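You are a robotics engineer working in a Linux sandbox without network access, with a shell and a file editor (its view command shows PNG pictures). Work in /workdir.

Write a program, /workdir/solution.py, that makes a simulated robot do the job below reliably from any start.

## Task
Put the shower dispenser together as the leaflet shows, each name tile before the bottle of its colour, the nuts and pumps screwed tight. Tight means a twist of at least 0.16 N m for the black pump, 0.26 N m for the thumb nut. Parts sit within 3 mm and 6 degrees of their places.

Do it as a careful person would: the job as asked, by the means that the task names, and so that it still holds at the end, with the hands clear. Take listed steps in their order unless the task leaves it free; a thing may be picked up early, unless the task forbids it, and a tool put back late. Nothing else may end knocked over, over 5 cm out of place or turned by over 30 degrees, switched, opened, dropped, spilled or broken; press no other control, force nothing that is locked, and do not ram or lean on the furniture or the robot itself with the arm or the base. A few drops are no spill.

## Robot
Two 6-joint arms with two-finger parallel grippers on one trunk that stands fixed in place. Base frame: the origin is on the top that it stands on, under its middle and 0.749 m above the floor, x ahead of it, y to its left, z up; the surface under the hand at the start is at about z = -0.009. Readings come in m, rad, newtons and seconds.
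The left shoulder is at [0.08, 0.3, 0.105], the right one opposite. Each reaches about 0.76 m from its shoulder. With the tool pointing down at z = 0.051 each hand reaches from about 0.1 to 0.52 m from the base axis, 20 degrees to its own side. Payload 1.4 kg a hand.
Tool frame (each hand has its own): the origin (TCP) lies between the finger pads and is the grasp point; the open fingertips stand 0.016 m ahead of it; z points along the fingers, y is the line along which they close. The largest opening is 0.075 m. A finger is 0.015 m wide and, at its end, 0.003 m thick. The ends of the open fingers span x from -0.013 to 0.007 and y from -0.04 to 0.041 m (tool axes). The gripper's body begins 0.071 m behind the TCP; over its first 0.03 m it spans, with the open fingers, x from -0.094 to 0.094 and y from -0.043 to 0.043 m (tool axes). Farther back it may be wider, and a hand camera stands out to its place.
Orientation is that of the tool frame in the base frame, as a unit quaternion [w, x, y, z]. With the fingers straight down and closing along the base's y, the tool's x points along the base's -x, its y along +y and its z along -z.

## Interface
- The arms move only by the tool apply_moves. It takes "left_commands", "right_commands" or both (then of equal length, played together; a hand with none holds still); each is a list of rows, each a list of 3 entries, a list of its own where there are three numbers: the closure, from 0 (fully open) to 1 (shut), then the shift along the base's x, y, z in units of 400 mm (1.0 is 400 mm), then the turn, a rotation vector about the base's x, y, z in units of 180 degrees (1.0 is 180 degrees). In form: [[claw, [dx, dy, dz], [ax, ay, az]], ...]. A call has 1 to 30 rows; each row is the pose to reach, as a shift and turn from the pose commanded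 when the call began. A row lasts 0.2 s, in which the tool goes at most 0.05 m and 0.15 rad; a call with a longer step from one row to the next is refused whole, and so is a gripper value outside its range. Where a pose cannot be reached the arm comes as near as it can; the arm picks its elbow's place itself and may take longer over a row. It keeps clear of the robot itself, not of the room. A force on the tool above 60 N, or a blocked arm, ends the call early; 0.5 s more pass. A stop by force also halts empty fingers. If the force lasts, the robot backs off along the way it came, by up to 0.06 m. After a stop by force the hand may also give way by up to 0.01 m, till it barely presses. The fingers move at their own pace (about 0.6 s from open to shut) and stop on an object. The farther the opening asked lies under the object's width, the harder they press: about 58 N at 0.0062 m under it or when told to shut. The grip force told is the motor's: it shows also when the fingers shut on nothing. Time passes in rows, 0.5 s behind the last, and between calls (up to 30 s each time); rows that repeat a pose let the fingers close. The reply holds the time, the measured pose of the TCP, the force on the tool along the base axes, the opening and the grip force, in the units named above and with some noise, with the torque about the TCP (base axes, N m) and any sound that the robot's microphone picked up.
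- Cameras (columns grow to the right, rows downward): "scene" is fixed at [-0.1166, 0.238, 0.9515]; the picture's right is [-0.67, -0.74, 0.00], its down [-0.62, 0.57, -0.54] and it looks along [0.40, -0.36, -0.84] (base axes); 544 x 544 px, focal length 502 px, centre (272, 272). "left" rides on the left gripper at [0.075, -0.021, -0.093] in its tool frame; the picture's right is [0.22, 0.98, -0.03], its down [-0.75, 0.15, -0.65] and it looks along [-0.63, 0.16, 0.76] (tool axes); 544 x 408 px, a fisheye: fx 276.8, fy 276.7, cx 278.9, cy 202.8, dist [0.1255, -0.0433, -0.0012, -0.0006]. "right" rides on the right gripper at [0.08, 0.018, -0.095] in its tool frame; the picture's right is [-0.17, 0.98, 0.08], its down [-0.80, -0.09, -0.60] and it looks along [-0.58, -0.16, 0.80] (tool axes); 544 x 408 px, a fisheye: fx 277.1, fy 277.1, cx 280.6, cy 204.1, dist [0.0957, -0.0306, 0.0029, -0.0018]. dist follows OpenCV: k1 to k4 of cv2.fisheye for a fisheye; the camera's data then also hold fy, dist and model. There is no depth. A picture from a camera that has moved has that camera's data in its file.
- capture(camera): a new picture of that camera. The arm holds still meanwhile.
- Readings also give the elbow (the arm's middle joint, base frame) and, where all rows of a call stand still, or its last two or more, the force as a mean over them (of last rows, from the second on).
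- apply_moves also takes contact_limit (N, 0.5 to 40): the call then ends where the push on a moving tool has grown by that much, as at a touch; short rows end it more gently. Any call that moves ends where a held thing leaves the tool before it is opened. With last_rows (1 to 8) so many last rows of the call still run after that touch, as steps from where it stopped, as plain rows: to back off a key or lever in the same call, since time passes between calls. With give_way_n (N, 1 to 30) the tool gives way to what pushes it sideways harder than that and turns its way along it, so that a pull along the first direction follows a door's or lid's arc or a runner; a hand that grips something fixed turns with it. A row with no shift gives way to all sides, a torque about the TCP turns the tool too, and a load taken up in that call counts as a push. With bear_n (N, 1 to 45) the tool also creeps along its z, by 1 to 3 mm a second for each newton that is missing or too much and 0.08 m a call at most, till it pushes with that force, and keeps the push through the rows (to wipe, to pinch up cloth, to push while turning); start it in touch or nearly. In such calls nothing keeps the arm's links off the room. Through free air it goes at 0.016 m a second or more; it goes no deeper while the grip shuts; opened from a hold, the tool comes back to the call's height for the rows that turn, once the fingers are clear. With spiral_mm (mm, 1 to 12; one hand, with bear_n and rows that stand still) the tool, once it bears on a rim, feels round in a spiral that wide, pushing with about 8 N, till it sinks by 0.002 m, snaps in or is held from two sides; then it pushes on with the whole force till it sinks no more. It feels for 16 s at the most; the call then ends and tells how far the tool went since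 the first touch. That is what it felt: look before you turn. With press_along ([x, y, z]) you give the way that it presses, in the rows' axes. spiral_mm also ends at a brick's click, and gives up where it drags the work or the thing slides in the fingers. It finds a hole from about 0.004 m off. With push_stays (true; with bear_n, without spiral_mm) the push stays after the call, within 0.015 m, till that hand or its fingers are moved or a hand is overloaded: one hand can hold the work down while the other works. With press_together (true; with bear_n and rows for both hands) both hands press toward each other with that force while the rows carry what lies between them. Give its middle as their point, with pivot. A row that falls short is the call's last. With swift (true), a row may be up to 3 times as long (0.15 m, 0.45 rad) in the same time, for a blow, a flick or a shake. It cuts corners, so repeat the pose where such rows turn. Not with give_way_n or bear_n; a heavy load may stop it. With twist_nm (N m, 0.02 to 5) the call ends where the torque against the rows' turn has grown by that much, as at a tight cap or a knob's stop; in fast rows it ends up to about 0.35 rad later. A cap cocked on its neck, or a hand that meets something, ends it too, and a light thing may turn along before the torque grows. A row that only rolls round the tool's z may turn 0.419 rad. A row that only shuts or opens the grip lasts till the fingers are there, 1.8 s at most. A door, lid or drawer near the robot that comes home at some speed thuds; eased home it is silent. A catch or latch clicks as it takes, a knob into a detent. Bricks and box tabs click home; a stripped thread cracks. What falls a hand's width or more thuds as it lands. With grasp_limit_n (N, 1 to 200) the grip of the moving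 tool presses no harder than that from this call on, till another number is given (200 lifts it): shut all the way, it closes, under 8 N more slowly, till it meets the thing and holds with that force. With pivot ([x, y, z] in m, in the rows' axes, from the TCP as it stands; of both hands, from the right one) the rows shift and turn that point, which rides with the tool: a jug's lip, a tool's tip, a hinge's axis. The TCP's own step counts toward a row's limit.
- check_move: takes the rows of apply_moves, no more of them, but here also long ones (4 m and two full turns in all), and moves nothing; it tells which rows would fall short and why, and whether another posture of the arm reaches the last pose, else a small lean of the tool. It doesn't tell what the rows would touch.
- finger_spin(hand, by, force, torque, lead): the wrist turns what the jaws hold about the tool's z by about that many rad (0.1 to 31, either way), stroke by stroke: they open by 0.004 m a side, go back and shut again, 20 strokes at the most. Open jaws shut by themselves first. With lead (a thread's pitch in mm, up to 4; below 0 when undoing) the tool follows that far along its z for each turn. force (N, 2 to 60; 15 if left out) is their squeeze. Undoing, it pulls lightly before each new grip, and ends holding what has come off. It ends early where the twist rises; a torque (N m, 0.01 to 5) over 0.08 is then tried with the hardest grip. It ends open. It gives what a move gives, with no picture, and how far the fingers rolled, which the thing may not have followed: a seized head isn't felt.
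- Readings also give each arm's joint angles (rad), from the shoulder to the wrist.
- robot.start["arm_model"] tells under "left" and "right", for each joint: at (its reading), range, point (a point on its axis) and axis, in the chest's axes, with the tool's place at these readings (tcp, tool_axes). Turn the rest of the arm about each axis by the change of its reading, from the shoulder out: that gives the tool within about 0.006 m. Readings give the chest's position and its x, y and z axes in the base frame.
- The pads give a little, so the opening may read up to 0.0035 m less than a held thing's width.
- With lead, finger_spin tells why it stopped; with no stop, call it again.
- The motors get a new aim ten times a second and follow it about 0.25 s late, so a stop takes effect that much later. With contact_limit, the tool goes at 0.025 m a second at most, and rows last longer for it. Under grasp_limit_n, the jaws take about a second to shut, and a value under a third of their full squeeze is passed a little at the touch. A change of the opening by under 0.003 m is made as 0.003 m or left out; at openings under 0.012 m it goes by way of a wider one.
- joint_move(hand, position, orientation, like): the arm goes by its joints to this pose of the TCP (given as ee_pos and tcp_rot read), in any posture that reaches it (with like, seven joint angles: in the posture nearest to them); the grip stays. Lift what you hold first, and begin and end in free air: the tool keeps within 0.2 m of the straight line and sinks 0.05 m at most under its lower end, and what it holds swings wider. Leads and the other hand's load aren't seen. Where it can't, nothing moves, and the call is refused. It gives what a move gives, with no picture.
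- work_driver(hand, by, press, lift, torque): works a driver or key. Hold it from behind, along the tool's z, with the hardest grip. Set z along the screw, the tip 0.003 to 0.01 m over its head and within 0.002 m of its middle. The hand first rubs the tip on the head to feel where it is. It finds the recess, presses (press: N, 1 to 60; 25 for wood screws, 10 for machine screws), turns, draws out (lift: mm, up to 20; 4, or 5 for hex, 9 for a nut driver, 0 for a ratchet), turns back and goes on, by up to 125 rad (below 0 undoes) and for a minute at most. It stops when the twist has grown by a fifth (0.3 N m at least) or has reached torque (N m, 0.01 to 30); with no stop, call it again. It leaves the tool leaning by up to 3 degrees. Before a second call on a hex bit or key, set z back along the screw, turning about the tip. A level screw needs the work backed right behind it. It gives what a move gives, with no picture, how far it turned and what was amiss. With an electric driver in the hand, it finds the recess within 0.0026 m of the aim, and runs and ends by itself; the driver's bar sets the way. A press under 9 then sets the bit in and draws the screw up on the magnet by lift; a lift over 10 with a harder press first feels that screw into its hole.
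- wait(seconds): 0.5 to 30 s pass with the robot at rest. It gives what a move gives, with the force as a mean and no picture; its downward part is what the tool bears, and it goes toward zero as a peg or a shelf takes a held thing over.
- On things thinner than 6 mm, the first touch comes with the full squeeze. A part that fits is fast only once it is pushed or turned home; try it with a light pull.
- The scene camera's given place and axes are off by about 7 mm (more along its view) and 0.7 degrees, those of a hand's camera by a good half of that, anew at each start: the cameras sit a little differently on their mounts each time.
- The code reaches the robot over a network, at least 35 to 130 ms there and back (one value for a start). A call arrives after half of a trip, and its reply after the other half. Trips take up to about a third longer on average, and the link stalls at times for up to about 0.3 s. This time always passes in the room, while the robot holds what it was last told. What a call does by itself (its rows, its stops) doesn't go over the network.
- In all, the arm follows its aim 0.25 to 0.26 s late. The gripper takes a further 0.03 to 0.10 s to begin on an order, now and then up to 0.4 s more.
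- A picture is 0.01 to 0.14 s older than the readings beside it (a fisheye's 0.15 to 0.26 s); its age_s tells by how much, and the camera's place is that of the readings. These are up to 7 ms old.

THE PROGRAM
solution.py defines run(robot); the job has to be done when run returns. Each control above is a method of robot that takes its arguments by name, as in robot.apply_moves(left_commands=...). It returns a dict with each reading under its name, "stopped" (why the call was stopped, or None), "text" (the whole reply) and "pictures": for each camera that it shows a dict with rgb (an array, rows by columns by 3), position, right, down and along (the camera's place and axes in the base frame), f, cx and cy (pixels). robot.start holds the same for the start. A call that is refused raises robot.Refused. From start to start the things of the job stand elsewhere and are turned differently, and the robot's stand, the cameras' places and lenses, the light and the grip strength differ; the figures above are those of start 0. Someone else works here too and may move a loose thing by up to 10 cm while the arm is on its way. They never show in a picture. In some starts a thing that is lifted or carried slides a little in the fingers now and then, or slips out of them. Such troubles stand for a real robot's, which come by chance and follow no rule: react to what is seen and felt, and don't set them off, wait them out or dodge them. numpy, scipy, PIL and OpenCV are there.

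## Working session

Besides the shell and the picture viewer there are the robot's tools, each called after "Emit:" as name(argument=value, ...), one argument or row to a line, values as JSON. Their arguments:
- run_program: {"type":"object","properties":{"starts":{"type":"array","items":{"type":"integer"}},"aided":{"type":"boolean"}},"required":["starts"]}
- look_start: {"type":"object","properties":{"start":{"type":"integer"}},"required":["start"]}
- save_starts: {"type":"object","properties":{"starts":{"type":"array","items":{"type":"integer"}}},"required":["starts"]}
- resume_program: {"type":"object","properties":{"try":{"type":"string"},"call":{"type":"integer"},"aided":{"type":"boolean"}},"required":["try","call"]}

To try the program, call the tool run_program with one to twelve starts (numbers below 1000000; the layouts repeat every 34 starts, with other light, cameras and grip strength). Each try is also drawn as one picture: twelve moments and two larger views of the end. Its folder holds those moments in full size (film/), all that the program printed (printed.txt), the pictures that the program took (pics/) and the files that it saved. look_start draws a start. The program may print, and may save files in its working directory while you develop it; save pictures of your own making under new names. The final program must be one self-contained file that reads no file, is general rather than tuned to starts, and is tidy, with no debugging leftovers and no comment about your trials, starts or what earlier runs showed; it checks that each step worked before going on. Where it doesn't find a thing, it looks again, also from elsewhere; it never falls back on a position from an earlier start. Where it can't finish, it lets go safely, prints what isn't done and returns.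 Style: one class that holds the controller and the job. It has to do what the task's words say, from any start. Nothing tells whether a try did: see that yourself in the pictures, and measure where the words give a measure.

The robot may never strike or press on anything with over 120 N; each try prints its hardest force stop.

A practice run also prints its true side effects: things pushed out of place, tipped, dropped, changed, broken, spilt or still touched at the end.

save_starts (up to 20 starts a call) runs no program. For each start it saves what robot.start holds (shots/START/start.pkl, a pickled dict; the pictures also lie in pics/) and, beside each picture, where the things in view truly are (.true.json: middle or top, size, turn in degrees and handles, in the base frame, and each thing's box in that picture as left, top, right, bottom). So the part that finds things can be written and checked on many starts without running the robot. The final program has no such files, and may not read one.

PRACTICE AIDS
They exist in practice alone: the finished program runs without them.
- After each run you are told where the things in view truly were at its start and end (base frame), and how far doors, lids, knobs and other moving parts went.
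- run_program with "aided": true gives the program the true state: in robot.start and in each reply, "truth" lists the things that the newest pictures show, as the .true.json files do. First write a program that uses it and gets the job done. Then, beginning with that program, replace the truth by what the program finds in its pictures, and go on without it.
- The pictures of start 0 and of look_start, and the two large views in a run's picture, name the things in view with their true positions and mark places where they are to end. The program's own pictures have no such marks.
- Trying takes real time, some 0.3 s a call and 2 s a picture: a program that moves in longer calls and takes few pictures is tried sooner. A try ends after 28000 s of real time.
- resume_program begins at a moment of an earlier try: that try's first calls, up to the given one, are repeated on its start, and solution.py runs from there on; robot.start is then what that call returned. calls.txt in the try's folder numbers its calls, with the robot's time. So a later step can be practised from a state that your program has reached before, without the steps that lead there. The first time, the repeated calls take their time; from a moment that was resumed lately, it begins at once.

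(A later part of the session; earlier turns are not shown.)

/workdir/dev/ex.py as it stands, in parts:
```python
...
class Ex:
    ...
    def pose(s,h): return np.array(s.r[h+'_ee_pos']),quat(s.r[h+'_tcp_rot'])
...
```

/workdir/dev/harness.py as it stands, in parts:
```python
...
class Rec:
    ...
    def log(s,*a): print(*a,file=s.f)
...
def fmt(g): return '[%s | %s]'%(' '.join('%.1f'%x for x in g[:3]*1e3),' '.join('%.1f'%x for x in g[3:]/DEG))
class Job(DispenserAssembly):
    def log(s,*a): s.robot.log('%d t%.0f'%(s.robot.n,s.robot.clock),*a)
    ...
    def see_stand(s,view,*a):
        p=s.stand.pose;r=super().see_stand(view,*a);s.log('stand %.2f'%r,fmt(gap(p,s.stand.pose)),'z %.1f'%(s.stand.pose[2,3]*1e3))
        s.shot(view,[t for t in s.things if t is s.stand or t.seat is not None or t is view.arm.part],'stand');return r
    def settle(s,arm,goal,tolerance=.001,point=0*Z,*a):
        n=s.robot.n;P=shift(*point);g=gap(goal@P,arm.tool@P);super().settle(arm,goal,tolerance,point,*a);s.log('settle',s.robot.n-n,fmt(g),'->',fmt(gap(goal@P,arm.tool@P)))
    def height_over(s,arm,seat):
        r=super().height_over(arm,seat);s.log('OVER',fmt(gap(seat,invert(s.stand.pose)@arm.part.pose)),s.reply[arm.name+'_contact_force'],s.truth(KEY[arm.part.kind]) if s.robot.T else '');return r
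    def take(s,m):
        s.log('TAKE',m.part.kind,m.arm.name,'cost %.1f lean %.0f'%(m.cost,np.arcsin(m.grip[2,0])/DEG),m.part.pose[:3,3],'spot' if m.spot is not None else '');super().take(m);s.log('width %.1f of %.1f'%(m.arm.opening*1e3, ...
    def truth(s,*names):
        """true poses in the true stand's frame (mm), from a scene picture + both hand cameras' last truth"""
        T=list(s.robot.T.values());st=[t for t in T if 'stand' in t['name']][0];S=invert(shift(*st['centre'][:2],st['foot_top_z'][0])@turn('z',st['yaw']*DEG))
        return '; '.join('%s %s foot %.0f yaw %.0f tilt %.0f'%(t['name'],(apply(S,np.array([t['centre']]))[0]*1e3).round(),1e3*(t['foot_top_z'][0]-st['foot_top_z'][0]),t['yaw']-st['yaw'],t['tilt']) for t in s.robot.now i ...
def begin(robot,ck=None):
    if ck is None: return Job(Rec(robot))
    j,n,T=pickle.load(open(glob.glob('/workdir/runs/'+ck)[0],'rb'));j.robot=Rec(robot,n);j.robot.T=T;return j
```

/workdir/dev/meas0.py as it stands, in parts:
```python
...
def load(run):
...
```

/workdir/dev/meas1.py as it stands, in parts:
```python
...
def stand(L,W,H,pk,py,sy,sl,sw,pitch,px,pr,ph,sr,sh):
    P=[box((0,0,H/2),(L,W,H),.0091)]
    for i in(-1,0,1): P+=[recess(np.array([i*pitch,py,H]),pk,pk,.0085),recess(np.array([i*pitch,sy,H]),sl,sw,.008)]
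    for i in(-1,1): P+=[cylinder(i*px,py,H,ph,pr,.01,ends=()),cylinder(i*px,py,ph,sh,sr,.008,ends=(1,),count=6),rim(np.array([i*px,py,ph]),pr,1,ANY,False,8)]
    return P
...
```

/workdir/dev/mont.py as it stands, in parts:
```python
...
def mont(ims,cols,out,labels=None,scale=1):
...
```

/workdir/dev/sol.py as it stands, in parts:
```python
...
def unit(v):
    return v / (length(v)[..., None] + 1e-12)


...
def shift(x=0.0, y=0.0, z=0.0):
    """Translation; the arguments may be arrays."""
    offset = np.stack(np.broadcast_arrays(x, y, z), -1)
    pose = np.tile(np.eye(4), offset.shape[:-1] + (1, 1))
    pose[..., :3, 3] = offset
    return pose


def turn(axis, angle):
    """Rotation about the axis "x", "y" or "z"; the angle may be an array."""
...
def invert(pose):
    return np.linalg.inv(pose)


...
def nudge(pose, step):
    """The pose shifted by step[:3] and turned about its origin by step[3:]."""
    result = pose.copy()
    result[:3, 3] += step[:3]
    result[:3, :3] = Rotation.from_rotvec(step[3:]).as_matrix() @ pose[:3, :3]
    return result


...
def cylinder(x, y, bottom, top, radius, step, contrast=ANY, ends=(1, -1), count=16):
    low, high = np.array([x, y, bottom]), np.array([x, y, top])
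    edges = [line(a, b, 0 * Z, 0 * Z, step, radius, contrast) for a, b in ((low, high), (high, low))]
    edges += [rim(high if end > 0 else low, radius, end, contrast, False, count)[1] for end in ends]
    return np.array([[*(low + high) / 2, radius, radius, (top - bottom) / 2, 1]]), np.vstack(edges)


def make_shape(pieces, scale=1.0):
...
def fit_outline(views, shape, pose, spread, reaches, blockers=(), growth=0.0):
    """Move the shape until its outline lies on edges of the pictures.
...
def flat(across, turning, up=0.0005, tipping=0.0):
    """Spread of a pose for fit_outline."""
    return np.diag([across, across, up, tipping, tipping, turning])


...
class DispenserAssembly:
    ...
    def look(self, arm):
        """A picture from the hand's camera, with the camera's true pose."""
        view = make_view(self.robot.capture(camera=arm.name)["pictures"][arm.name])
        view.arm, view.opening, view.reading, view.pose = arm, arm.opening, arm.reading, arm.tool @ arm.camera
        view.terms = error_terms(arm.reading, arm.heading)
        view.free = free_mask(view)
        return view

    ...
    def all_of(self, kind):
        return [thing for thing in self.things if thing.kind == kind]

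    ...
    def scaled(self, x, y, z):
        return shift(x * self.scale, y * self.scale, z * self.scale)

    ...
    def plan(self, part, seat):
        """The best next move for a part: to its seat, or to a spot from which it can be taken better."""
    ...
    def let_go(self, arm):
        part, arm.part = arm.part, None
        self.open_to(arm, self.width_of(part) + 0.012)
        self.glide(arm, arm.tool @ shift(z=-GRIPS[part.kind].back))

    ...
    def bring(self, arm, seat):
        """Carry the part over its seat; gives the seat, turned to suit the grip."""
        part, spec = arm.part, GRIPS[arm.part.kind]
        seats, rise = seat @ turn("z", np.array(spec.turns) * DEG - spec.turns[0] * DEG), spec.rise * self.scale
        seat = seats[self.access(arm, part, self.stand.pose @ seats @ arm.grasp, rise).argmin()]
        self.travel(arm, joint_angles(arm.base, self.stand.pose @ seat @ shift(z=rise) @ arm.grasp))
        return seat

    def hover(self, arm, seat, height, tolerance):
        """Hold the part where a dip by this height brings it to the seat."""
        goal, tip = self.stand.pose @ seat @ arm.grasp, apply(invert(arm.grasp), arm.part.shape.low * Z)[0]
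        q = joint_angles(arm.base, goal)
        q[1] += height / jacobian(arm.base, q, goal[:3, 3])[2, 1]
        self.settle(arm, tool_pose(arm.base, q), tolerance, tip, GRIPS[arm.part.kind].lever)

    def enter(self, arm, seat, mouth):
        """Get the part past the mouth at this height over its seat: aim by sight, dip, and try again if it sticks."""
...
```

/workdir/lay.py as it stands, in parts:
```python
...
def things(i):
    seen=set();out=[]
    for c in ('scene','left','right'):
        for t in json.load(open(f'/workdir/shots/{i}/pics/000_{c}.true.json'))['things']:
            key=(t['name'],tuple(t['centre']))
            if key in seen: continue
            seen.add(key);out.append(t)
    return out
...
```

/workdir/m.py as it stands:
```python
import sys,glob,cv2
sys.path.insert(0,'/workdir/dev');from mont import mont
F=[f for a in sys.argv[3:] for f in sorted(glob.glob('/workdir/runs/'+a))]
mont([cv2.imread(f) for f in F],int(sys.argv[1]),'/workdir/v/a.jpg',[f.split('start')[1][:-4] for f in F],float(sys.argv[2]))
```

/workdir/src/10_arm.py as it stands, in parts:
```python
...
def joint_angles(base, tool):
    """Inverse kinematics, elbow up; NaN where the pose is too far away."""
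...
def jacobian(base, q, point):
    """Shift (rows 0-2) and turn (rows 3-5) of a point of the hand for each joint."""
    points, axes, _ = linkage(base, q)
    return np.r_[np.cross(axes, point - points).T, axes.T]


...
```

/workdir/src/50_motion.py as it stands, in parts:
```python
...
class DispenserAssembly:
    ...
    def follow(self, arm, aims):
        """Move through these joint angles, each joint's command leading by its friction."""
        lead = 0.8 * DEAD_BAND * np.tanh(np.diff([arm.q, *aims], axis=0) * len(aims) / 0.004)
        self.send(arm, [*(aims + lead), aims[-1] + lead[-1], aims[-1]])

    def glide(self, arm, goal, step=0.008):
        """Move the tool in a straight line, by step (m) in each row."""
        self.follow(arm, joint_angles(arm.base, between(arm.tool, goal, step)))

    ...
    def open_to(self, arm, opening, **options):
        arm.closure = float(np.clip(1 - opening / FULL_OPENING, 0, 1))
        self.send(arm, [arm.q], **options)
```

```bash
cd /workdir && cat runs/016_start1/log.txt | cut -c1-200; python m.py 3 0.6 '016*/o_*'
```

```text
220 t0 TAKE nut right cost 3.1 lean -30 [ 0.532 -0.291 -0.   ] 
224 t432 refit nut 0.53 [4.5 -0.3 -0.7 | 0.0 -0.0 -2.2]
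225 t433 settle 1 [-9.5 -0.1 0.2 | 0.4 0.9 2.5] -> [-0.4 0.9 1.6 | 1.1 -0.2 0.5]
230 t439 settle 4 [-5.8 3.8 -0.1 | 0.7 0.7 0.4] -> [0.8 0.4 1.7 | -0.5 -0.9 0.0]
232 t442 width 26.2 of 26.3
233 t448 CHECKPOINT nut
234 t448 held 0.36 [0.1 0.1 0.3 | -0.0 0.3 -0.0]
234 t448 stand 0.74 [-1.5 -0.9 0.2 | -0.0 -0.0 -0.1] z 0.0
234 t448 OVER [-5.2 7.6 20.1 | 0.6 0.9 -0.0] [1.9, 0.9, 2.5] thumb nut [129.  19. 150.] foot 143 yaw 116 tilt 1 || stand [0.281, 0.005, 0.057] -96.0
240 t454 settle 6 [8.5 4.6 5.0 | 0.1 0.2 -0.0] -> [0.1 0.1 0.5 | 0.3 0.2 1.0]
241 t454 held 0.41 [0.3 -0.1 -0.2 | 0.0 0.9 -0.0]
241 t454 stand 0.77 [-0.3 0.4 0.2 | 0.0 -0.0 0.1] z 0.2
241 t454 OVER [0.8 -0.3 15.6 | -0.1 0.4 1.0] [-0.2, 0.8, 1.2] thumb nut [135.  11. 146.] foot 138 yaw 117 tilt 1 || stand [0.281, 0.005, 0.057] -96.0
257 t472 settle 16 [-0.1 -0.7 2.5 | -0.0 0.5 1.0] -> [1.2 0.6 2.0 | 0.5 0.3 0.9]
258 t472 held 0.38 [0.1 0.1 -0.2 | -0.0 0.1 0.0]
258 t472 stand 0.77 [0.9 0.0 0.1 | 0.1 0.0 -0.2] z 0.4
258 t472 OVER [-0.6 0.2 15.1 | 0.1 0.8 1.1] [0.2, 0.8, 2.4] thumb nut [133.  12. 145.] foot 137 yaw 117 tilt 1 || stand [0.281, 0.005, 0.057] -96.0
258 t472 CHECKPOINT hover
260 t474 held 0.40 [-0.1 0.0 0.1 | -0.0 0.1 0.0]
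260 t474 stand 0.70 [-0.2 -0.2 -1.0 | -0.0 0.0 0.0] z -0.6
260 t474 OVER [-1.0 0.6 15.3 | -0.1 0.7 1.0] [-1.9, -1.5, 2.1] thumb nut [133.  12. 145.] foot 137 yaw 117 tilt 1 || stand [0.281, 0.005, 0.057] -96.0
262 t476 held 0.40 [0.1 -0.1 -0.1 | -0.0 0.1 0.0]
262 t476 stand 0.71 [-0.3 -0.3 -0.2 | -0.0 -0.0 -0.0] z -0.8
262 t476 OVER [-1.2 0.9 15.1 | -0.3 0.5 1.0] [-2.7, -2.6, 2.9] thumb nut [133.  12. 145.] foot 137 yaw 117 tilt 1 || stand [0.281, 0.005, 0.057] -96.0
264 t478 held 0.40 [0.1 -0.0 -0.1 | 0.0 -0.0 -0.0]
264 t478 stand 0.75 [-0.2 0.9 0.9 | 0.1 0.0 0.1] z 0.2
264 t478 OVER [-1.0 0.9 15.1 | -0.2 0.6 1.1] [-2.6, -0.6, 1.1] thumb nut [132.  12. 145.] foot 137 yaw 117 tilt 1 || stand [0.281, 0.005, 0.057] -96.0
264 t478 CHECKPOINT on
264 t478 [-1.1  -0.98 -0.86 -0.73 -0.59 -0.45 -0.29 -0.19 -0.1   0.01  0.12  0.23  0.34  0.44  0.52  0.59  0.64  0.66  0.67  0.65  0.62  0.56  0.49  0.4   0.29  0.18  0.06 -0.04
 -0.14 -0.23 -0.33 -0.48 -0.62 -0.76 -0.88 -1.01] [ 0.651 -0.333  2.073  0.842 -0.041 -0.024]
```

View /workdir/v/a.jpg

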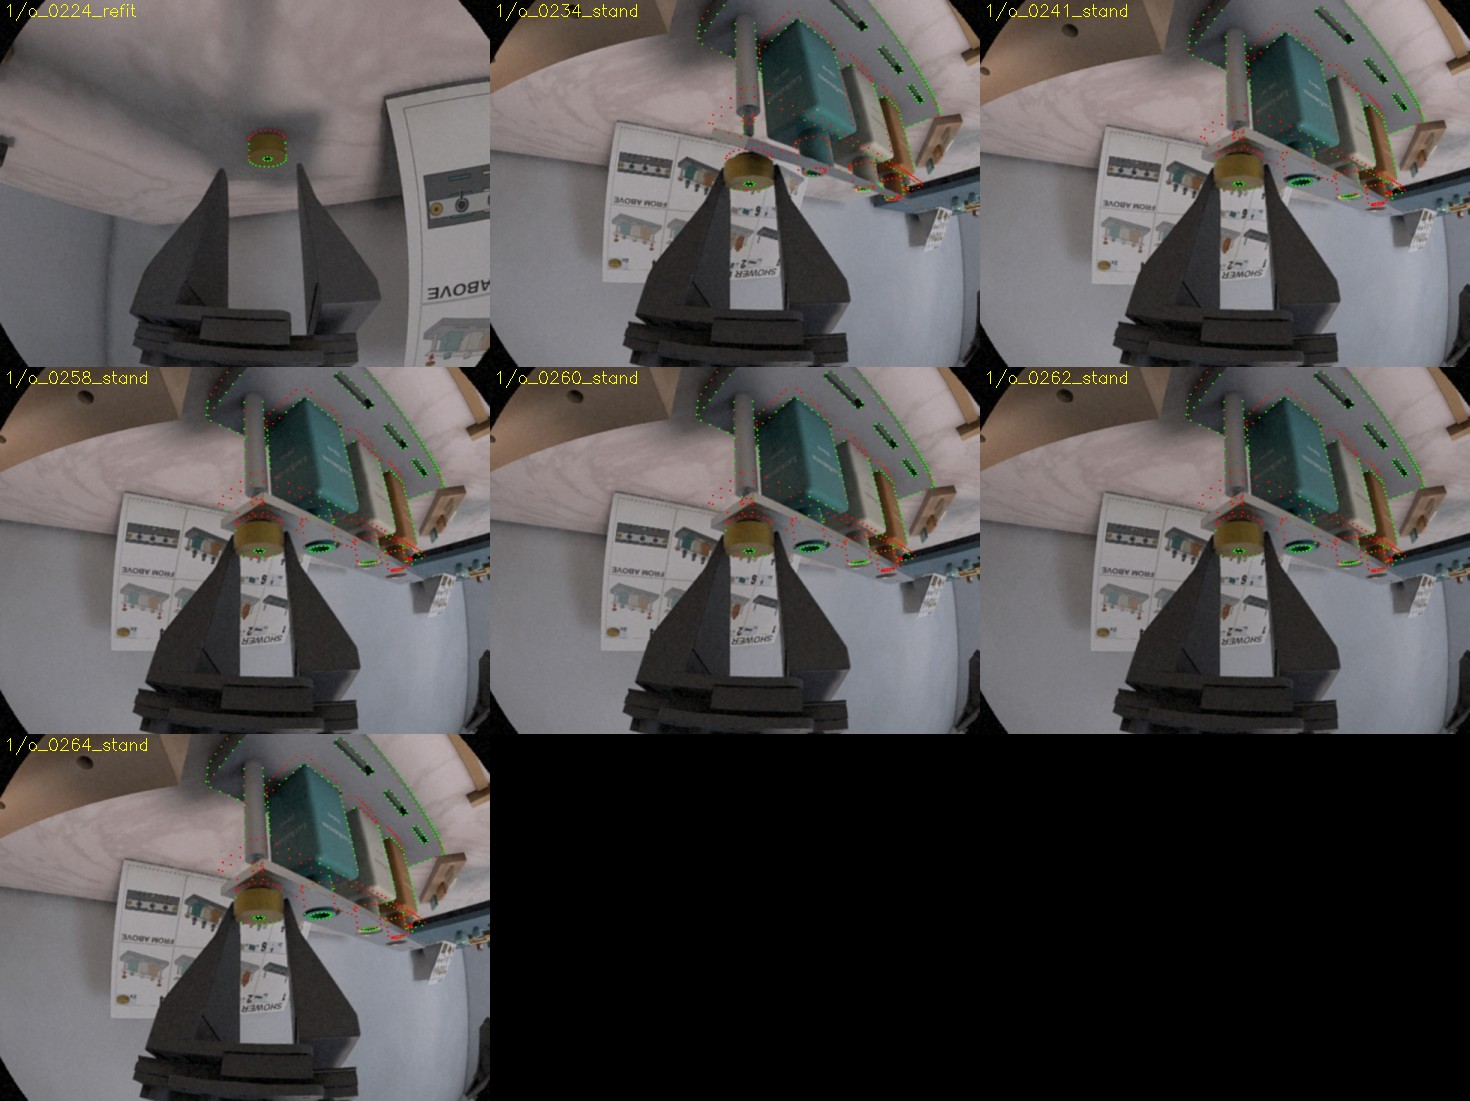

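View /workdir/runs/016_start1/film.png

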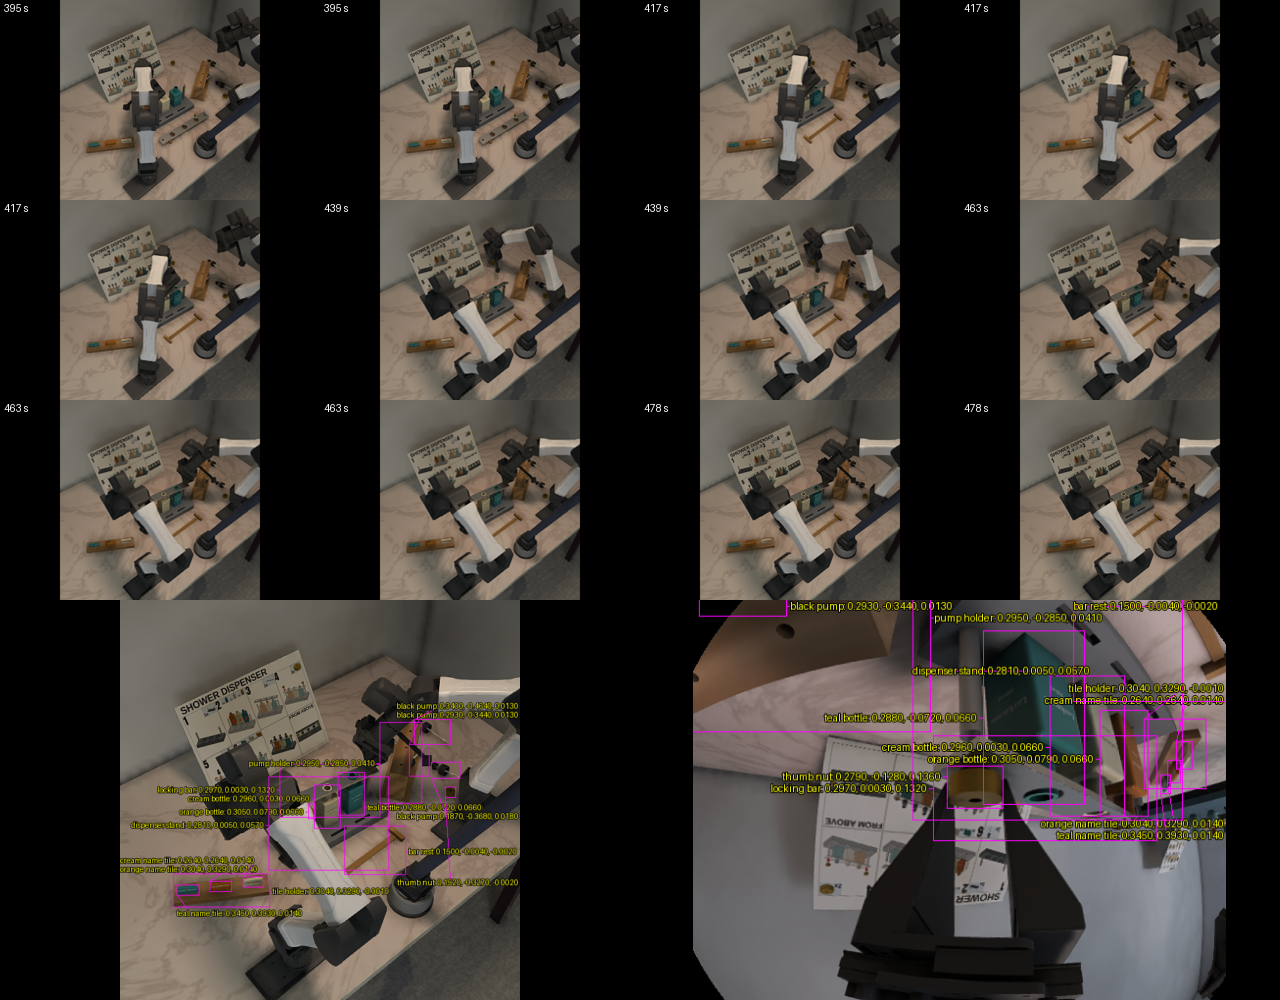

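```bash
cd /workdir && sed -n '205,232p' runs/016_start1/calls.txt | cut -c1-160; echo; sed -n '205,225p' runs/015_start1/calls.txt | cut -c1-160; ls runs/016_start1/pics | tail -32 | grep png | tr '\n' ' '
```

```text
205 405.5 s apply_moves
206 407.4 s apply_moves
207 411.2 s apply_moves
208 411.4 s capture
209 412.5 s apply_moves
210 413.6 s apply_moves
211 414.7 s apply_moves
212 414.8 s capture
213 415.0 s capture
214 416.9 s apply_moves
215 417.1 s capture
216 419.2 s apply_moves
217 419.3 s capture
218 420.8 s apply_moves
219 422.8 s apply_moves
220 423.0 s capture
221 424.5 s apply_moves
222 428.6 s apply_moves
223 431.9 s apply_moves
224 432.0 s capture
225 433.1 s apply_moves
226 435.2 s apply_moves
227 436.2 s apply_moves
228 437.3 s apply_moves
229 438.4 s apply_moves
230 439.4 s apply_moves
231 440.8 s apply_moves
232 442.4 s apply_moves

205 405.5 s apply_moves
206 407.4 s apply_moves
207 411.2 s apply_moves
208 411.4 s capture
209 412.5 s apply_moves
210 413.6 s apply_moves
211 414.7 s apply_moves
212 414.8 s capture
213 415.0 s capture
214 416.9 s apply_moves
215 417.1 s capture
216 419.2 s apply_moves
217 419.3 s capture
218 420.8 s apply_moves
219 422.8 s apply_moves
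220 423.0 s capture
260_left.png 264_right.png 275_right.png 282_right.png 300_right.png 302_right.png 304_right.png 306_right.png 
```

```bash
cd /workdir && ls runs/015_start1/pics | grep png | tr '\n' ' '; ls runs/016_start1/pics | grep png | tr '\n' ' '; python m.py 3 0.8 '016*/pics/260_left.png' '015*/pics/25[89]_left.png' '015*/pics/26*_left.png'
```

```text
236_left.png 239_left.png 246_left.png 250_left.png 251_left.png 253_left.png 255_left.png 258_left.png 260_left.png 264_right.png 275_right.png 282_right.png 300_right.png 302_right.png 304_right.png 306_right.png 
```

View /workdir/v/a.jpg

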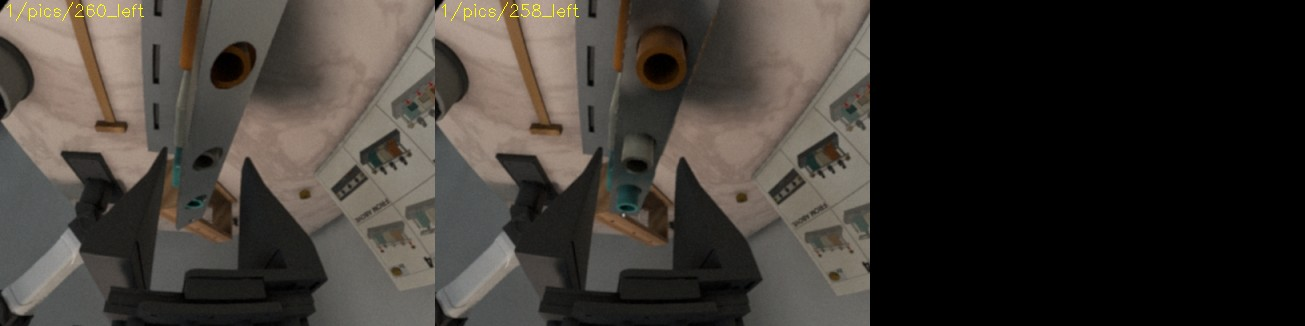

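```bash
cd /workdir
cat > dev/exp.py <<'E'
from harness import *
def do_bar(j):
    bar=j.all_of('bar')[0];seat=j.scaled(0,ROW_Y,POST_Z+.004);m=j.plan(bar,j.stand.pose@seat);a=m.arm
    j.take(m);seat=j.bring(a,seat);j.enter(a,seat,.022*j.scale)
    j.glide(a,j.stand.pose@seat@shift(z=-.003)@a.grasp,.004);h=j.height_over(a,seat);assert h<.003
    j.let_go(a);bar.seat=j.scaled(0,ROW_Y,POST_Z);j.see_stand(j.look(a));j.log(j.truth('bar','bottle'));j.log('=====')
def wrench(j,a):
    w=np.r_[j.reply[a.name+'_contact_force'],j.reply[a.name+'_ft_torque']];return '%s roll %.2f'%(w,(jacobian(a.base,a.q,a.tool[:3,3]).T@w)[5])
E
cat > solution.py <<'E'
import sys
sys.path.insert(0,'/workdir/dev')
from exp import *
def run(robot):
    j=begin(robot,'011_start1/ck_199*');np.set_printoptions(precision=3);do_bar(j)
    nut=j.all_of('nut')[0];seat=j.scaled(POST_X,ROW_Y,POST_Z+BAR_Z);m=j.plan(nut,j.stand.pose@seat);a=m.arm
    j.take(m);seat=j.bring(a,seat)
    j.height_over(a,seat)
    for c,t in((.005,.001),(.003,.0005)):
        j.hover(a,seat@shift(z=.01),c,t);h=j.height_over(a,seat)
    for i in range(3):
        j.dip(a,.006);j.height_over(a,seat)
    S=j.stand.pose@seat;G=invert(S)@a.tool
    def arc(b,e): j.follow(a,joint_angles(a.base,S@turn('z',np.linspace(b,e,int(abs(e-b)/7)+2)[1:]*DEG)@G))
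    at=0
    for i in range(14):
        arc(at,-70);w=wrench(j,a);j.height_over(a,seat);j.log('STROKE',i,w,fmt(gap(S@turn('z',-70*DEG)@G,a.tool)))
        a.part=None;j.open_to(a,.04);arc(-70,70);at=70;j.look(a);j.log(j.truth('nut'))
        t=[t for t in j.robot.now if 'nut' in t['name'] and t['centre'][2]>.1]
        if not t: break
        z=t[0]['centre'][2]+.009-.0076-S[2,3];G=shift(z=z)@a.grasp
        j.settle(a,S@turn('z',70*DEG)@G);j.open_to(a,0);a.part=nut
E
```

```text
(no output)
```

Emit:
resume_program(
  try="011_start1",
  call=199,
  aided=true,
)

```text
start 1: the program ran to its end; ended at 478 s after 59 calls; force stops 0; side effects: the hand isn't clear of dsp bar; picture: runs/017_start1/film.png
truly, at the start (base frame, m): orange bottle middle [0.548, 0.301, 0.058], turned 127.0 degrees; orange name tile middle [0.304, 0.329, 0.014], turned 58.0 degrees; cream bottle middle [0.407, -0.017, 0.058], turned 25.0 degrees; cream name tile middle [0.264, 0.264, 0.014], turned 58.0 degrees; teal bottle middle [0.153, 0.199, 0.058], turned 147.0 degrees; teal name tile middle [0.345, 0.393, 0.014], turned 58.0 degrees; locking bar middle [0.145, -0.005, 0.008], turned 84.0 degrees; black pump middle [0.293, -0.344, 0.013], turned -178.0 degrees; black pump middle [0.34, -0.464, 0.013], turned -91.0 degrees; black pump middle [0.187, -0.368, 0.018], turned -75.0 degrees; thumb nut middle [0.152, -0.327, -0.002], turned 18.0 degrees; thumb nut middle [0.539, -0.293, -0.002], turned -42.0 degrees; pump holder middle [0.295, -0.285, 0.041], turned -57.0 degrees; tile holder middle [0.304, 0.329, -0.001], turned -122.0 degrees; dispenser stand middle [0.281, 0.005, 0.057], turned -96.0 degrees; leaflet middle [0.616, -0.016, 0.116],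 turned -91.0 degrees
truly, at the end (base frame, m): orange bottle middle [0.305, 0.079, 0.066], turned -7.0 degrees; orange name tile middle [0.304, 0.329, 0.014], turned 58.0 degrees; cream bottle middle [0.297, 0.003, 0.066], turned -7.0 degrees; cream name tile middle [0.264, 0.264, 0.014], turned 58.0 degrees; teal bottle middle [0.288, -0.072, 0.066], turned 174.0 degrees; teal name tile middle [0.345, 0.393, 0.014], turned 58.0 degrees; locking bar middle [0.296, 0.004, 0.109], turned 84.0 degrees; black pump middle [0.292, -0.344, 0.011], turned -174.0 degrees; black pump middle [0.34, -0.464, 0.013], turned -91.0 degrees; black pump middle [0.187, -0.368, 0.018], turned -75.0 degrees; thumb nut middle [0.152, -0.327, -0.002], turned 18.0 degrees; thumb nut middle [0.288, -0.212, 0.012], turned 114.0 degrees; dispenser stand middle [0.281, 0.005, 0.057], turned -96.0 degrees; pump holder middle [0.295, -0.285, 0.041], turned -57.0 degrees; bar rest middle [0.15, -0.004, -0.002], turned -90.0 degrees; tile holder middle [0.304, 0.329, -0.001], turned -122.0 degrees
```

```bash
cd /workdir && grep -v ' held \| stand 0\|joints allow' runs/017_start1/log.txt | sed 's/|| stand.*0.057\]//' | cut -c1-170
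```

```text
199 t0 TAKE bar left cost 2.6 lean -20 [ 0.138 -0.003  0.014] 
202 t401 refit bar 0.69 [1.4 -0.5 -0.6 | -0.1 0.1 -0.0]
203 t402 settle 1 [1.6 2.3 1.7 | 0.4 -0.6 0.6] -> [0.3 0.6 -1.1 | 0.4 0.0 0.1]
206 t407 settle 2 [1.8 -0.8 1.7 | 0.0 0.2 0.2] -> [0.9 -0.1 0.8 | 0.3 0.6 -0.0]
208 t410 width 38.0 of 38.4
210 t414 OVER [-3.6 -3.2 34.3 | -0.1 0.8 0.2] [-3.4, 1.4, -3.4] locking bar [ -3.  13. 156.] foot 151 yaw 180 tilt 1  -96.0
216 t420 settle 6 [-2.4 3.6 7.0 | 1.5 0.6 0.2] -> [0.2 -0.7 -0.7 | 0.5 0.1 0.0]
217 t420 OVER [0.6 0.1 27.0 | 0.5 -0.5 -0.1] [1.4, -1.8, 0.3] locking bar [  1.  16. 148.] foot 143 yaw 179 tilt 2  -96.0
221 t425 settle 4 [0.2 -0.8 1.8 | -0.2 -0.1 -0.1] -> [0.1 -0.3 -0.4 | -0.0 -0.1 -0.1]
222 t425 OVER [-0.2 -0.7 24.4 | 0.4 -0.4 -0.0] [0.6, 0.8, -2.1] locking bar [  0.  15. 146.] foot 141 yaw 179 tilt 1  -96.0
224 t427 OVER [1.6 -0.1 17.1 | -0.6 0.4 -0.2] [-1.1, 1.5, -2.9] locking bar [  0.  16. 139.] foot 135 yaw 179 tilt 0  -96.0
226 t429 OVER [-0.9 -1.1 0.1 | -0.1 -0.3 -0.1] [2.0, -2.3, 3.6] locking bar [ -1.  15. 122.] foot 118 yaw 180 tilt 1  -96.0
229 t433 orange bottle [-76.  16.  75.] foot 8 yaw 89 tilt 0; cream bottle [ 0. 16. 75.] foot 8 yaw 89 tilt 0; teal bottle [76. 15. 75.] foot 8 yaw 270 tilt 0; locking ba
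229 t433 =====
229 t433 TAKE nut right cost 3.1 lean -30 [ 0.532 -0.291 -0.   ] 
233 t442 refit nut 0.51 [3.4 -0.3 -1.0 | 0.0 -0.0 -0.2]
234 t443 settle 1 [-7.0 0.1 0.5 | 0.2 0.6 0.6] -> [-0.9 0.2 1.3 | 0.2 0.1 0.2]
238 t448 settle 3 [-3.9 1.6 1.3 | -0.1 0.6 0.2] -> [-0.7 0.2 0.4 | -0.6 -0.1 0.1]
240 t451 width 26.2 of 26.3
242 t458 OVER [-0.2 6.2 18.0 | 0.0 -0.7 -0.5] [1.0, 0.7, 1.1] thumb nut [135.  20. 148.] foot 140 yaw 158 tilt 1  -96.0
244 t460 settle 2 [6.6 -0.3 2.9 | -1.3 1.0 -0.6] -> [-0.2 -0.9 -1.1 | -0.4 -0.3 4.7]
245 t460 OVER [0.2 -1.0 14.0 | 1.1 0.5 4.9] [-2.5, 0.3, -1.1] thumb nut [135.  13. 144.] foot 136 yaw 163 tilt 1  -96.0
246 t462 settle 1 [-0.8 0.0 1.0 | 0.0 -0.6 4.9] -> [0.1 0.1 -1.3 | -0.3 -0.5 5.6]
247 t462 OVER [0.1 -0.2 11.5 | 1.1 0.4 5.6] [0.8, 0.6, 0.5] thumb nut [135.  14. 141.] foot 134 yaw 164 tilt 0  -96.0
249 t464 OVER [-0.1 0.1 9.2 | 0.6 -0.2 5.6] [-0.9, 0.6, 2.6] thumb nut [135.  14. 139.] foot 131 yaw 164 tilt 0  -96.0
251 t466 OVER [-0.3 0.2 9.1 | 0.5 -0.0 5.6] [-2.9, -0.9, 2.8] thumb nut [135.  14. 139.] foot 131 yaw 164 tilt 0  -96.0
253 t468 OVER [-0.3 0.0 9.3 | 0.5 0.2 5.6] [-3.1, -0.5, 1.6] thumb nut [135.  14. 139.] foot 131 yaw 164 tilt 0  -96.0
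255 t471 OVER [-1.9 0.4 9.2 | 0.2 0.5 -63.4] [0.7, -0.2, 2.1] thumb nut [130.  12. 139.] foot 131 yaw 95 tilt 1  -96.0
255 t471 STROKE 0 [ 0.7  -0.2   2.1  -0.02  0.06  0.08] roll -0.09 [0.5 1.9 0.1 | 0.6 0.1 0.9]
   #257 apply_moves heard: thud
258 t478   -96.0
```

```bash
cd /workdir && cat > z.py <<'E'
"""z.py cols zoom x0 y0 x1 y1 'RUN/glob'... -> v/a.jpg (crops)"""
import sys,glob,cv2
sys.path.insert(0,'/workdir/dev');from mont import mont
k=float(sys.argv[2]);x0,y0,x1,y1=map(int,sys.argv[3:7])
F=[f for a in sys.argv[7:] for f in sorted(glob.glob('/workdir/runs/'+a))]
mont([cv2.resize(cv2.imread(f)[y0:y1,x0:x1],None,fx=k,fy=k,interpolation=cv2.INTER_CUBIC) for f in F],int(sys.argv[1]),'/workdir/v/a.jpg',[f.split('start')[1][:-4] for f in F],1)
E
python z.py 2 2.2 290 60 620 360 '017*/o_0242*' '017*/o_0247*' '017*/o_0253*' '017*/o_0255*'; grep ' held \| stand 0' runs/017_start1/log.txt | tail -14
```

```text
242 t458 held 0.38 [-0.3 0.0 -0.3 | -0.0 0.3 -0.0]
242 t458 stand 0.79 [-2.0 -0.2 -0.2 | -0.0 -0.0 -0.1] z -0.3
245 t460 held 0.45 [-0.2 0.1 0.2 | -0.1 -0.1 0.0]
245 t460 stand 0.83 [0.6 -0.7 -0.1 | -0.0 0.0 -0.1] z -0.4
247 t462 held 0.42 [-0.0 -0.0 -0.0 | -0.0 -0.2 0.0]
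247 t462 stand 0.89 [0.1 0.1 0.3 | 0.0 0.0 -0.0] z -0.1
249 t464 held 0.39 [0.1 -0.0 -0.0 | -0.0 0.3 0.0]
249 t464 stand 0.85 [-0.6 -0.4 -0.7 | -0.0 0.0 -0.0] z -0.8
251 t466 held 0.39 [-0.0 0.1 -0.0 | -0.0 -0.2 0.0]
251 t466 stand 0.86 [-0.1 -0.1 -0.1 | -0.0 -0.0 -0.0] z -1.0
253 t468 held 0.40 [-0.1 0.0 0.0 | -0.0 -0.2 0.0]
253 t468 stand 0.86 [0.6 0.3 0.5 | 0.0 -0.0 -0.0] z -0.5
255 t471 held 0.38 [-0.0 -0.0 0.0 | -0.0 -0.2 0.0]
255 t471 stand 0.81 [0.4 0.6 0.4 | 0.1 -0.0 -0.1] z -0.1
```

View /workdir/v/a.jpg

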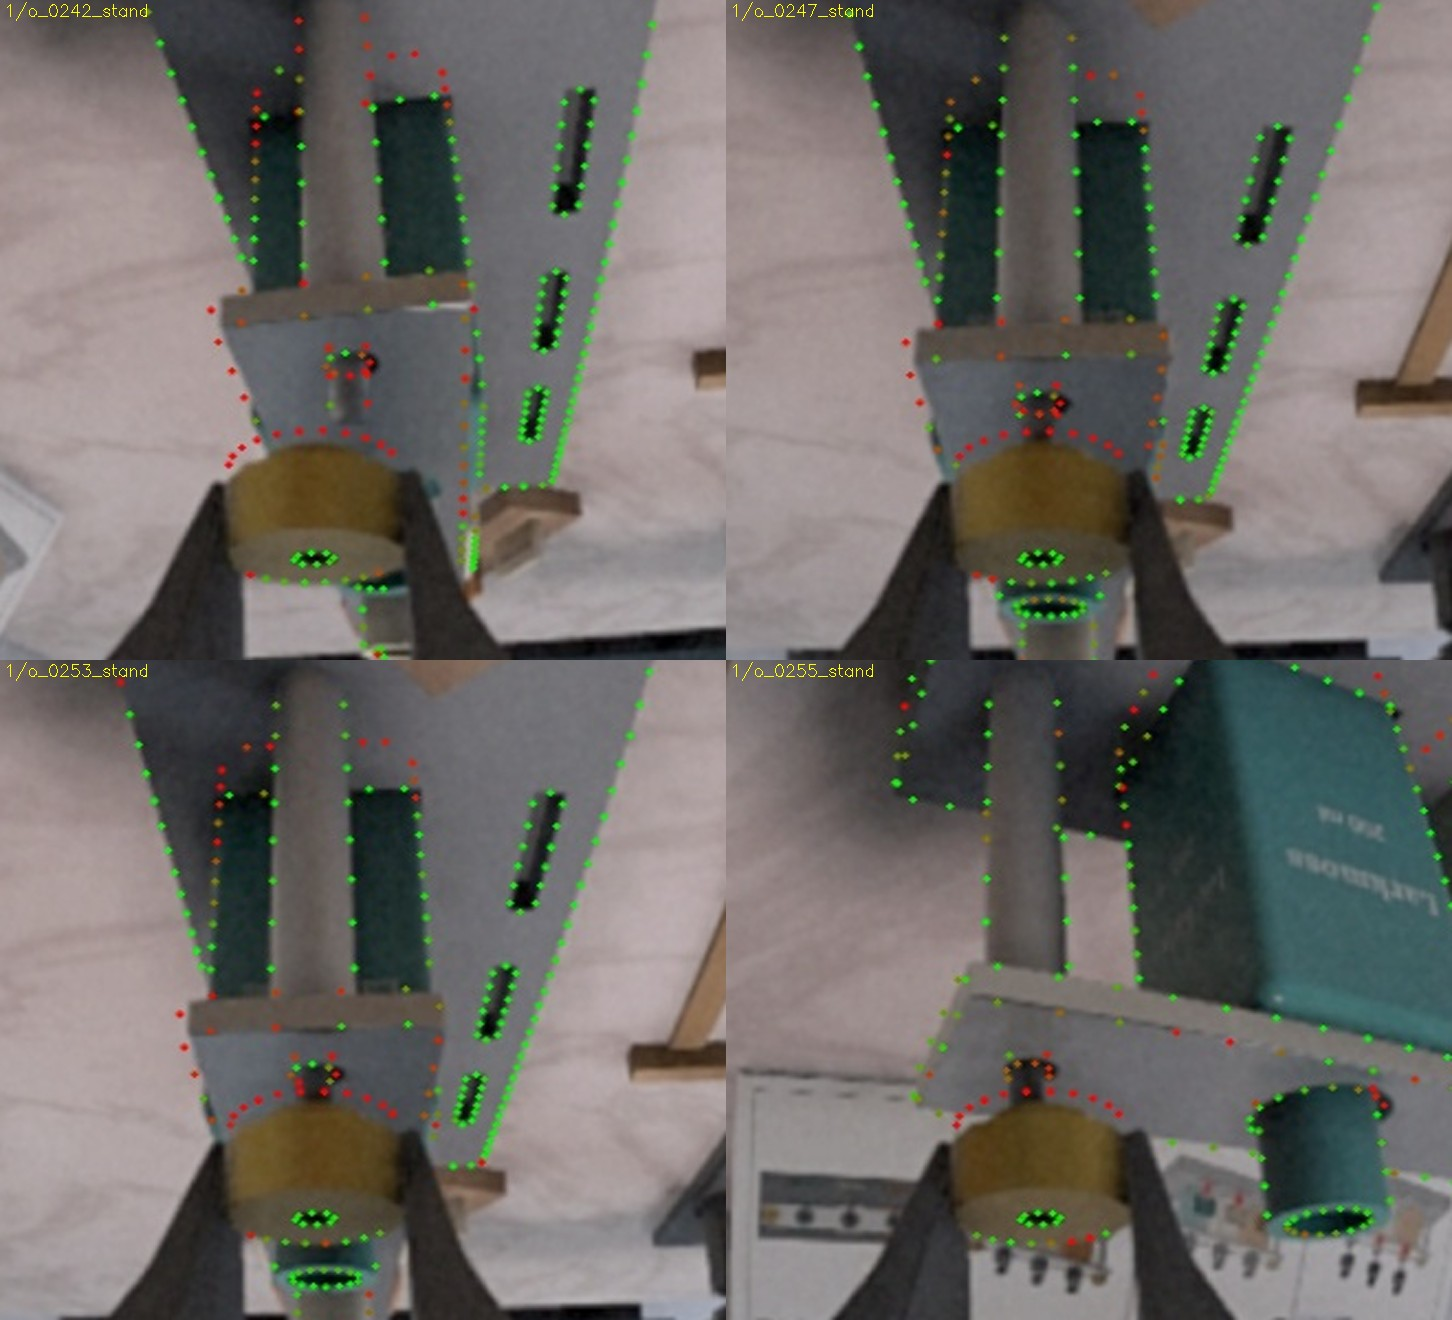

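```bash
cd /workdir && ls runs/017_start1/pics | grep png | tr '\n' ' '; python - <<'E'
import cv2,glob,numpy as np,sys
sys.path.insert(0,'dev');from mont import mont
F=sorted(glob.glob('runs/017_start1/pics/*right.png'));G=sorted(glob.glob('runs/016_start1/pics/*right.png'))
ims=[]
for f,(x,y) in((F[0],(295,165)),(F[1],(290,185)),(F[7],(290,185)),(G[1],(290,185)),(F[8],(290,185)),(G[1],(290,130))):
    im=cv2.imread(f)[y-45:y+45,x-50:x+50];im=(255*np.clip(im/im.max(),0,1)**.7).astype(np.uint8);ims.append(cv2.resize(im,None,fx=6,fy=6,interpolation=cv2.INTER_CUBIC))
mont(ims,3,'v/a.jpg',None,1)
import lay
print([(t['size'],t['foot_top_z']) for n in (0,1,3,16,33) for t in lay.things(n) if 'nut' in t['name'] or 'stand' in t['name']])
E
```

```text
237_left.png 240_left.png 248_left.png 256_left.png 261_left.png 263_left.png 265_left.png 268_left.png 273_right.png 282_right.png 285_right.png 287_right.png 290_right.png 292_right.png 294_right.png 296_right.png 299_right.png [([0.029, 0.028, 0.016], [-0.009, 0.007]), ([0.029, 0.028, 0.016], [-0.009, 0.007]), ([0.324, 0.119, 0.14], [-0.009, 0.131]), ([0.027, 0.026, 0.015], [-0.009, 0.006]), ([0.027, 0.026, 0.015], [-0.009, 0.006]), ([0.304, 0.111, 0.132], [-0.009, 0.123]), ([0.028, 0.027, 0.016], [-0.006, 0.009]), ([0.028, 0.027, 0.016], [-0.006, 0.009]), ([0.315, 0.115, 0.136], [-0.006, 0.13]), ([0.025, 0.024, 0.014], [-0.008, 0.006]), ([0.025, 0.024, 0.014], [-0.008, 0.006]), ([0.283, 0.104, 0.122], [-0.008, 0.114]), ([0.028, 0.026, 0.015], [-0.007, 0.008]), ([0.308, 0.113, 0.134], [-0.007, 0.126])]
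```

View /workdir/v/a.jpg

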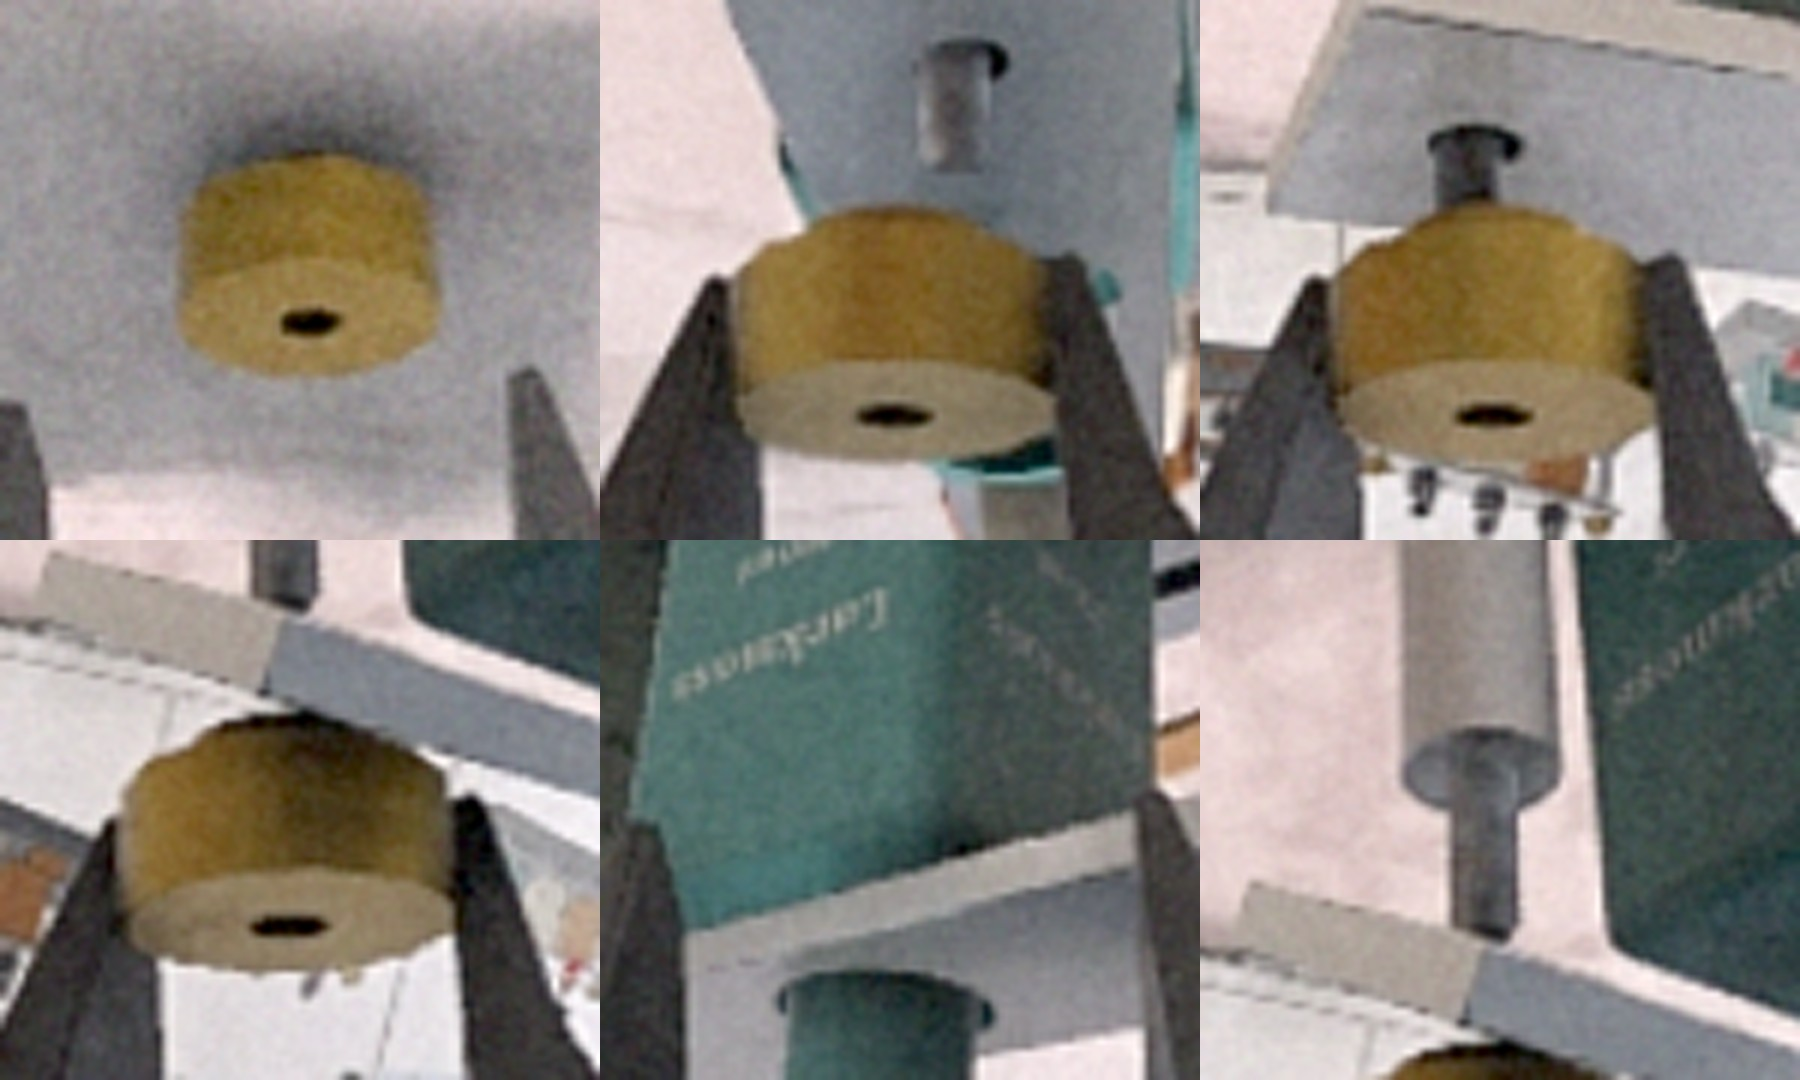

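```bash
cd /workdir/dev && cat > t_nut.py <<'E'
from harness import *
def view_of(j,arm,png):
    d=json.load(open(png[:-4]+'.json'));d['rgb']=cv2.imread(png)[...,::-1]
    class R:
        def capture(s,camera): return {'pictures':{camera:d}}
    j.robot=R();return j.look(arm)
if __name__=='__main__':
  for ck,pic in(('258','300'),('264','306'),('233','275')):
    j,n,T=pickle.load(open(glob.glob('../runs/016_start1/ck_%s*'%ck)[0],'rb'));a=j.arms[1];v=view_of(j,a,'../runs/016_start1/pics/%s_right.png'%pic);p=a.part.pose
    ray=unit(v.pose[:3,3]-p[:3,3]);print('elev',np.arcsin(ray[2])/DEG)
    for h,rb,r in((.003,.008,.013),(.003,.007,.013),(.003,.009,.013),(.004,.008,.013),(.002,.008,.013),(.003,.008,.0133)):
        sh=make_shape([cylinder(0,0,h,NUT_Z,r,.003,YELLOW,count=32),cylinder(0,0,0,h,rb,.005,YELLOW,(-1,),24),rim(NUT_Z*Z,.003,count=12)],j.scale)
        f=fit_outline([v],sh,nudge(p,np.r_[.003*ray,0,0,0]),flat(.005,0,.005,.02),(.003,.002,.001,.001,.001));print(h,rb,r,'%.2f'%f.share,f.count,fmt(gap(p,f.pose)),'along %.1f'%(gap(p,f.pose)[:3]@ray*1e3))
E
python t_nut.py
```

```text
elev 22.324272430880523
0.003 0.008 0.013 0.65 47 [-0.2 0.1 0.0 | -0.1 0.6 0.0] along 0.1
0.003 0.007 0.013 0.60 48 [0.5 0.5 -0.2 | 0.1 0.2 0.0] along -0.7
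0.003 0.009 0.013 0.62 49 [0.1 0.4 -0.0 | -0.0 0.6 0.0] along -0.3
0.004 0.008 0.013 0.59 49 [-4.4 -2.3 1.4 | 0.1 0.8 -0.0] along 5.1
0.002 0.008 0.013 0.62 49 [3.9 2.8 -1.2 | 0.1 0.1 0.0] along -4.9
0.003 0.008 0.0133 0.62 47 [1.2 1.1 -0.4 | 0.2 0.8 0.0] along -1.6
elev 22.589729057026265
0.003 0.008 0.013 0.58 49 [-0.3 -0.1 0.1 | -0.4 0.8 -0.0] along 0.4
0.003 0.007 0.013 0.57 47 [-0.3 0.1 0.1 | 0.1 0.4 0.0] along 0.2
0.003 0.009 0.013 0.61 48 [0.0 0.3 0.0 | -0.4 0.7 -0.0] along -0.2
0.004 0.008 0.013 0.52 48 [-4.6 -2.5 1.5 | -0.2 0.8 0.0] along 5.4
0.002 0.008 0.013 0.58 49 [4.2 3.0 -1.3 | -0.2 -0.4 0.0] along -5.3
0.003 0.008 0.0133 0.60 46 [0.3 0.4 -0.2 | -0.2 0.7 0.0] along -0.5
elev 22.79552915859446
0.003 0.008 0.013 0.53 48 [1.3 0.9 -0.7 | -0.1 0.4 0.0] along -1.7
0.003 0.007 0.013 0.47 48 [1.5 0.6 -0.7 | -0.6 0.2 0.0] along -1.7
0.003 0.009 0.013 0.51 50 [2.5 1.9 -1.1 | -0.4 0.2 0.0] along -3.3
0.004 0.008 0.013 0.48 50 [-1.8 -1.6 0.4 | -1.0 0.3 0.0] along 2.4
0.002 0.008 0.013 0.50 49 [0.7 0.4 -0.5 | -1.0 0.1 -0.0] along -1.0
0.003 0.008 0.0133 0.54 48 [2.0 1.2 -0.9 | -0.2 0.3 0.0] along -2.5
```

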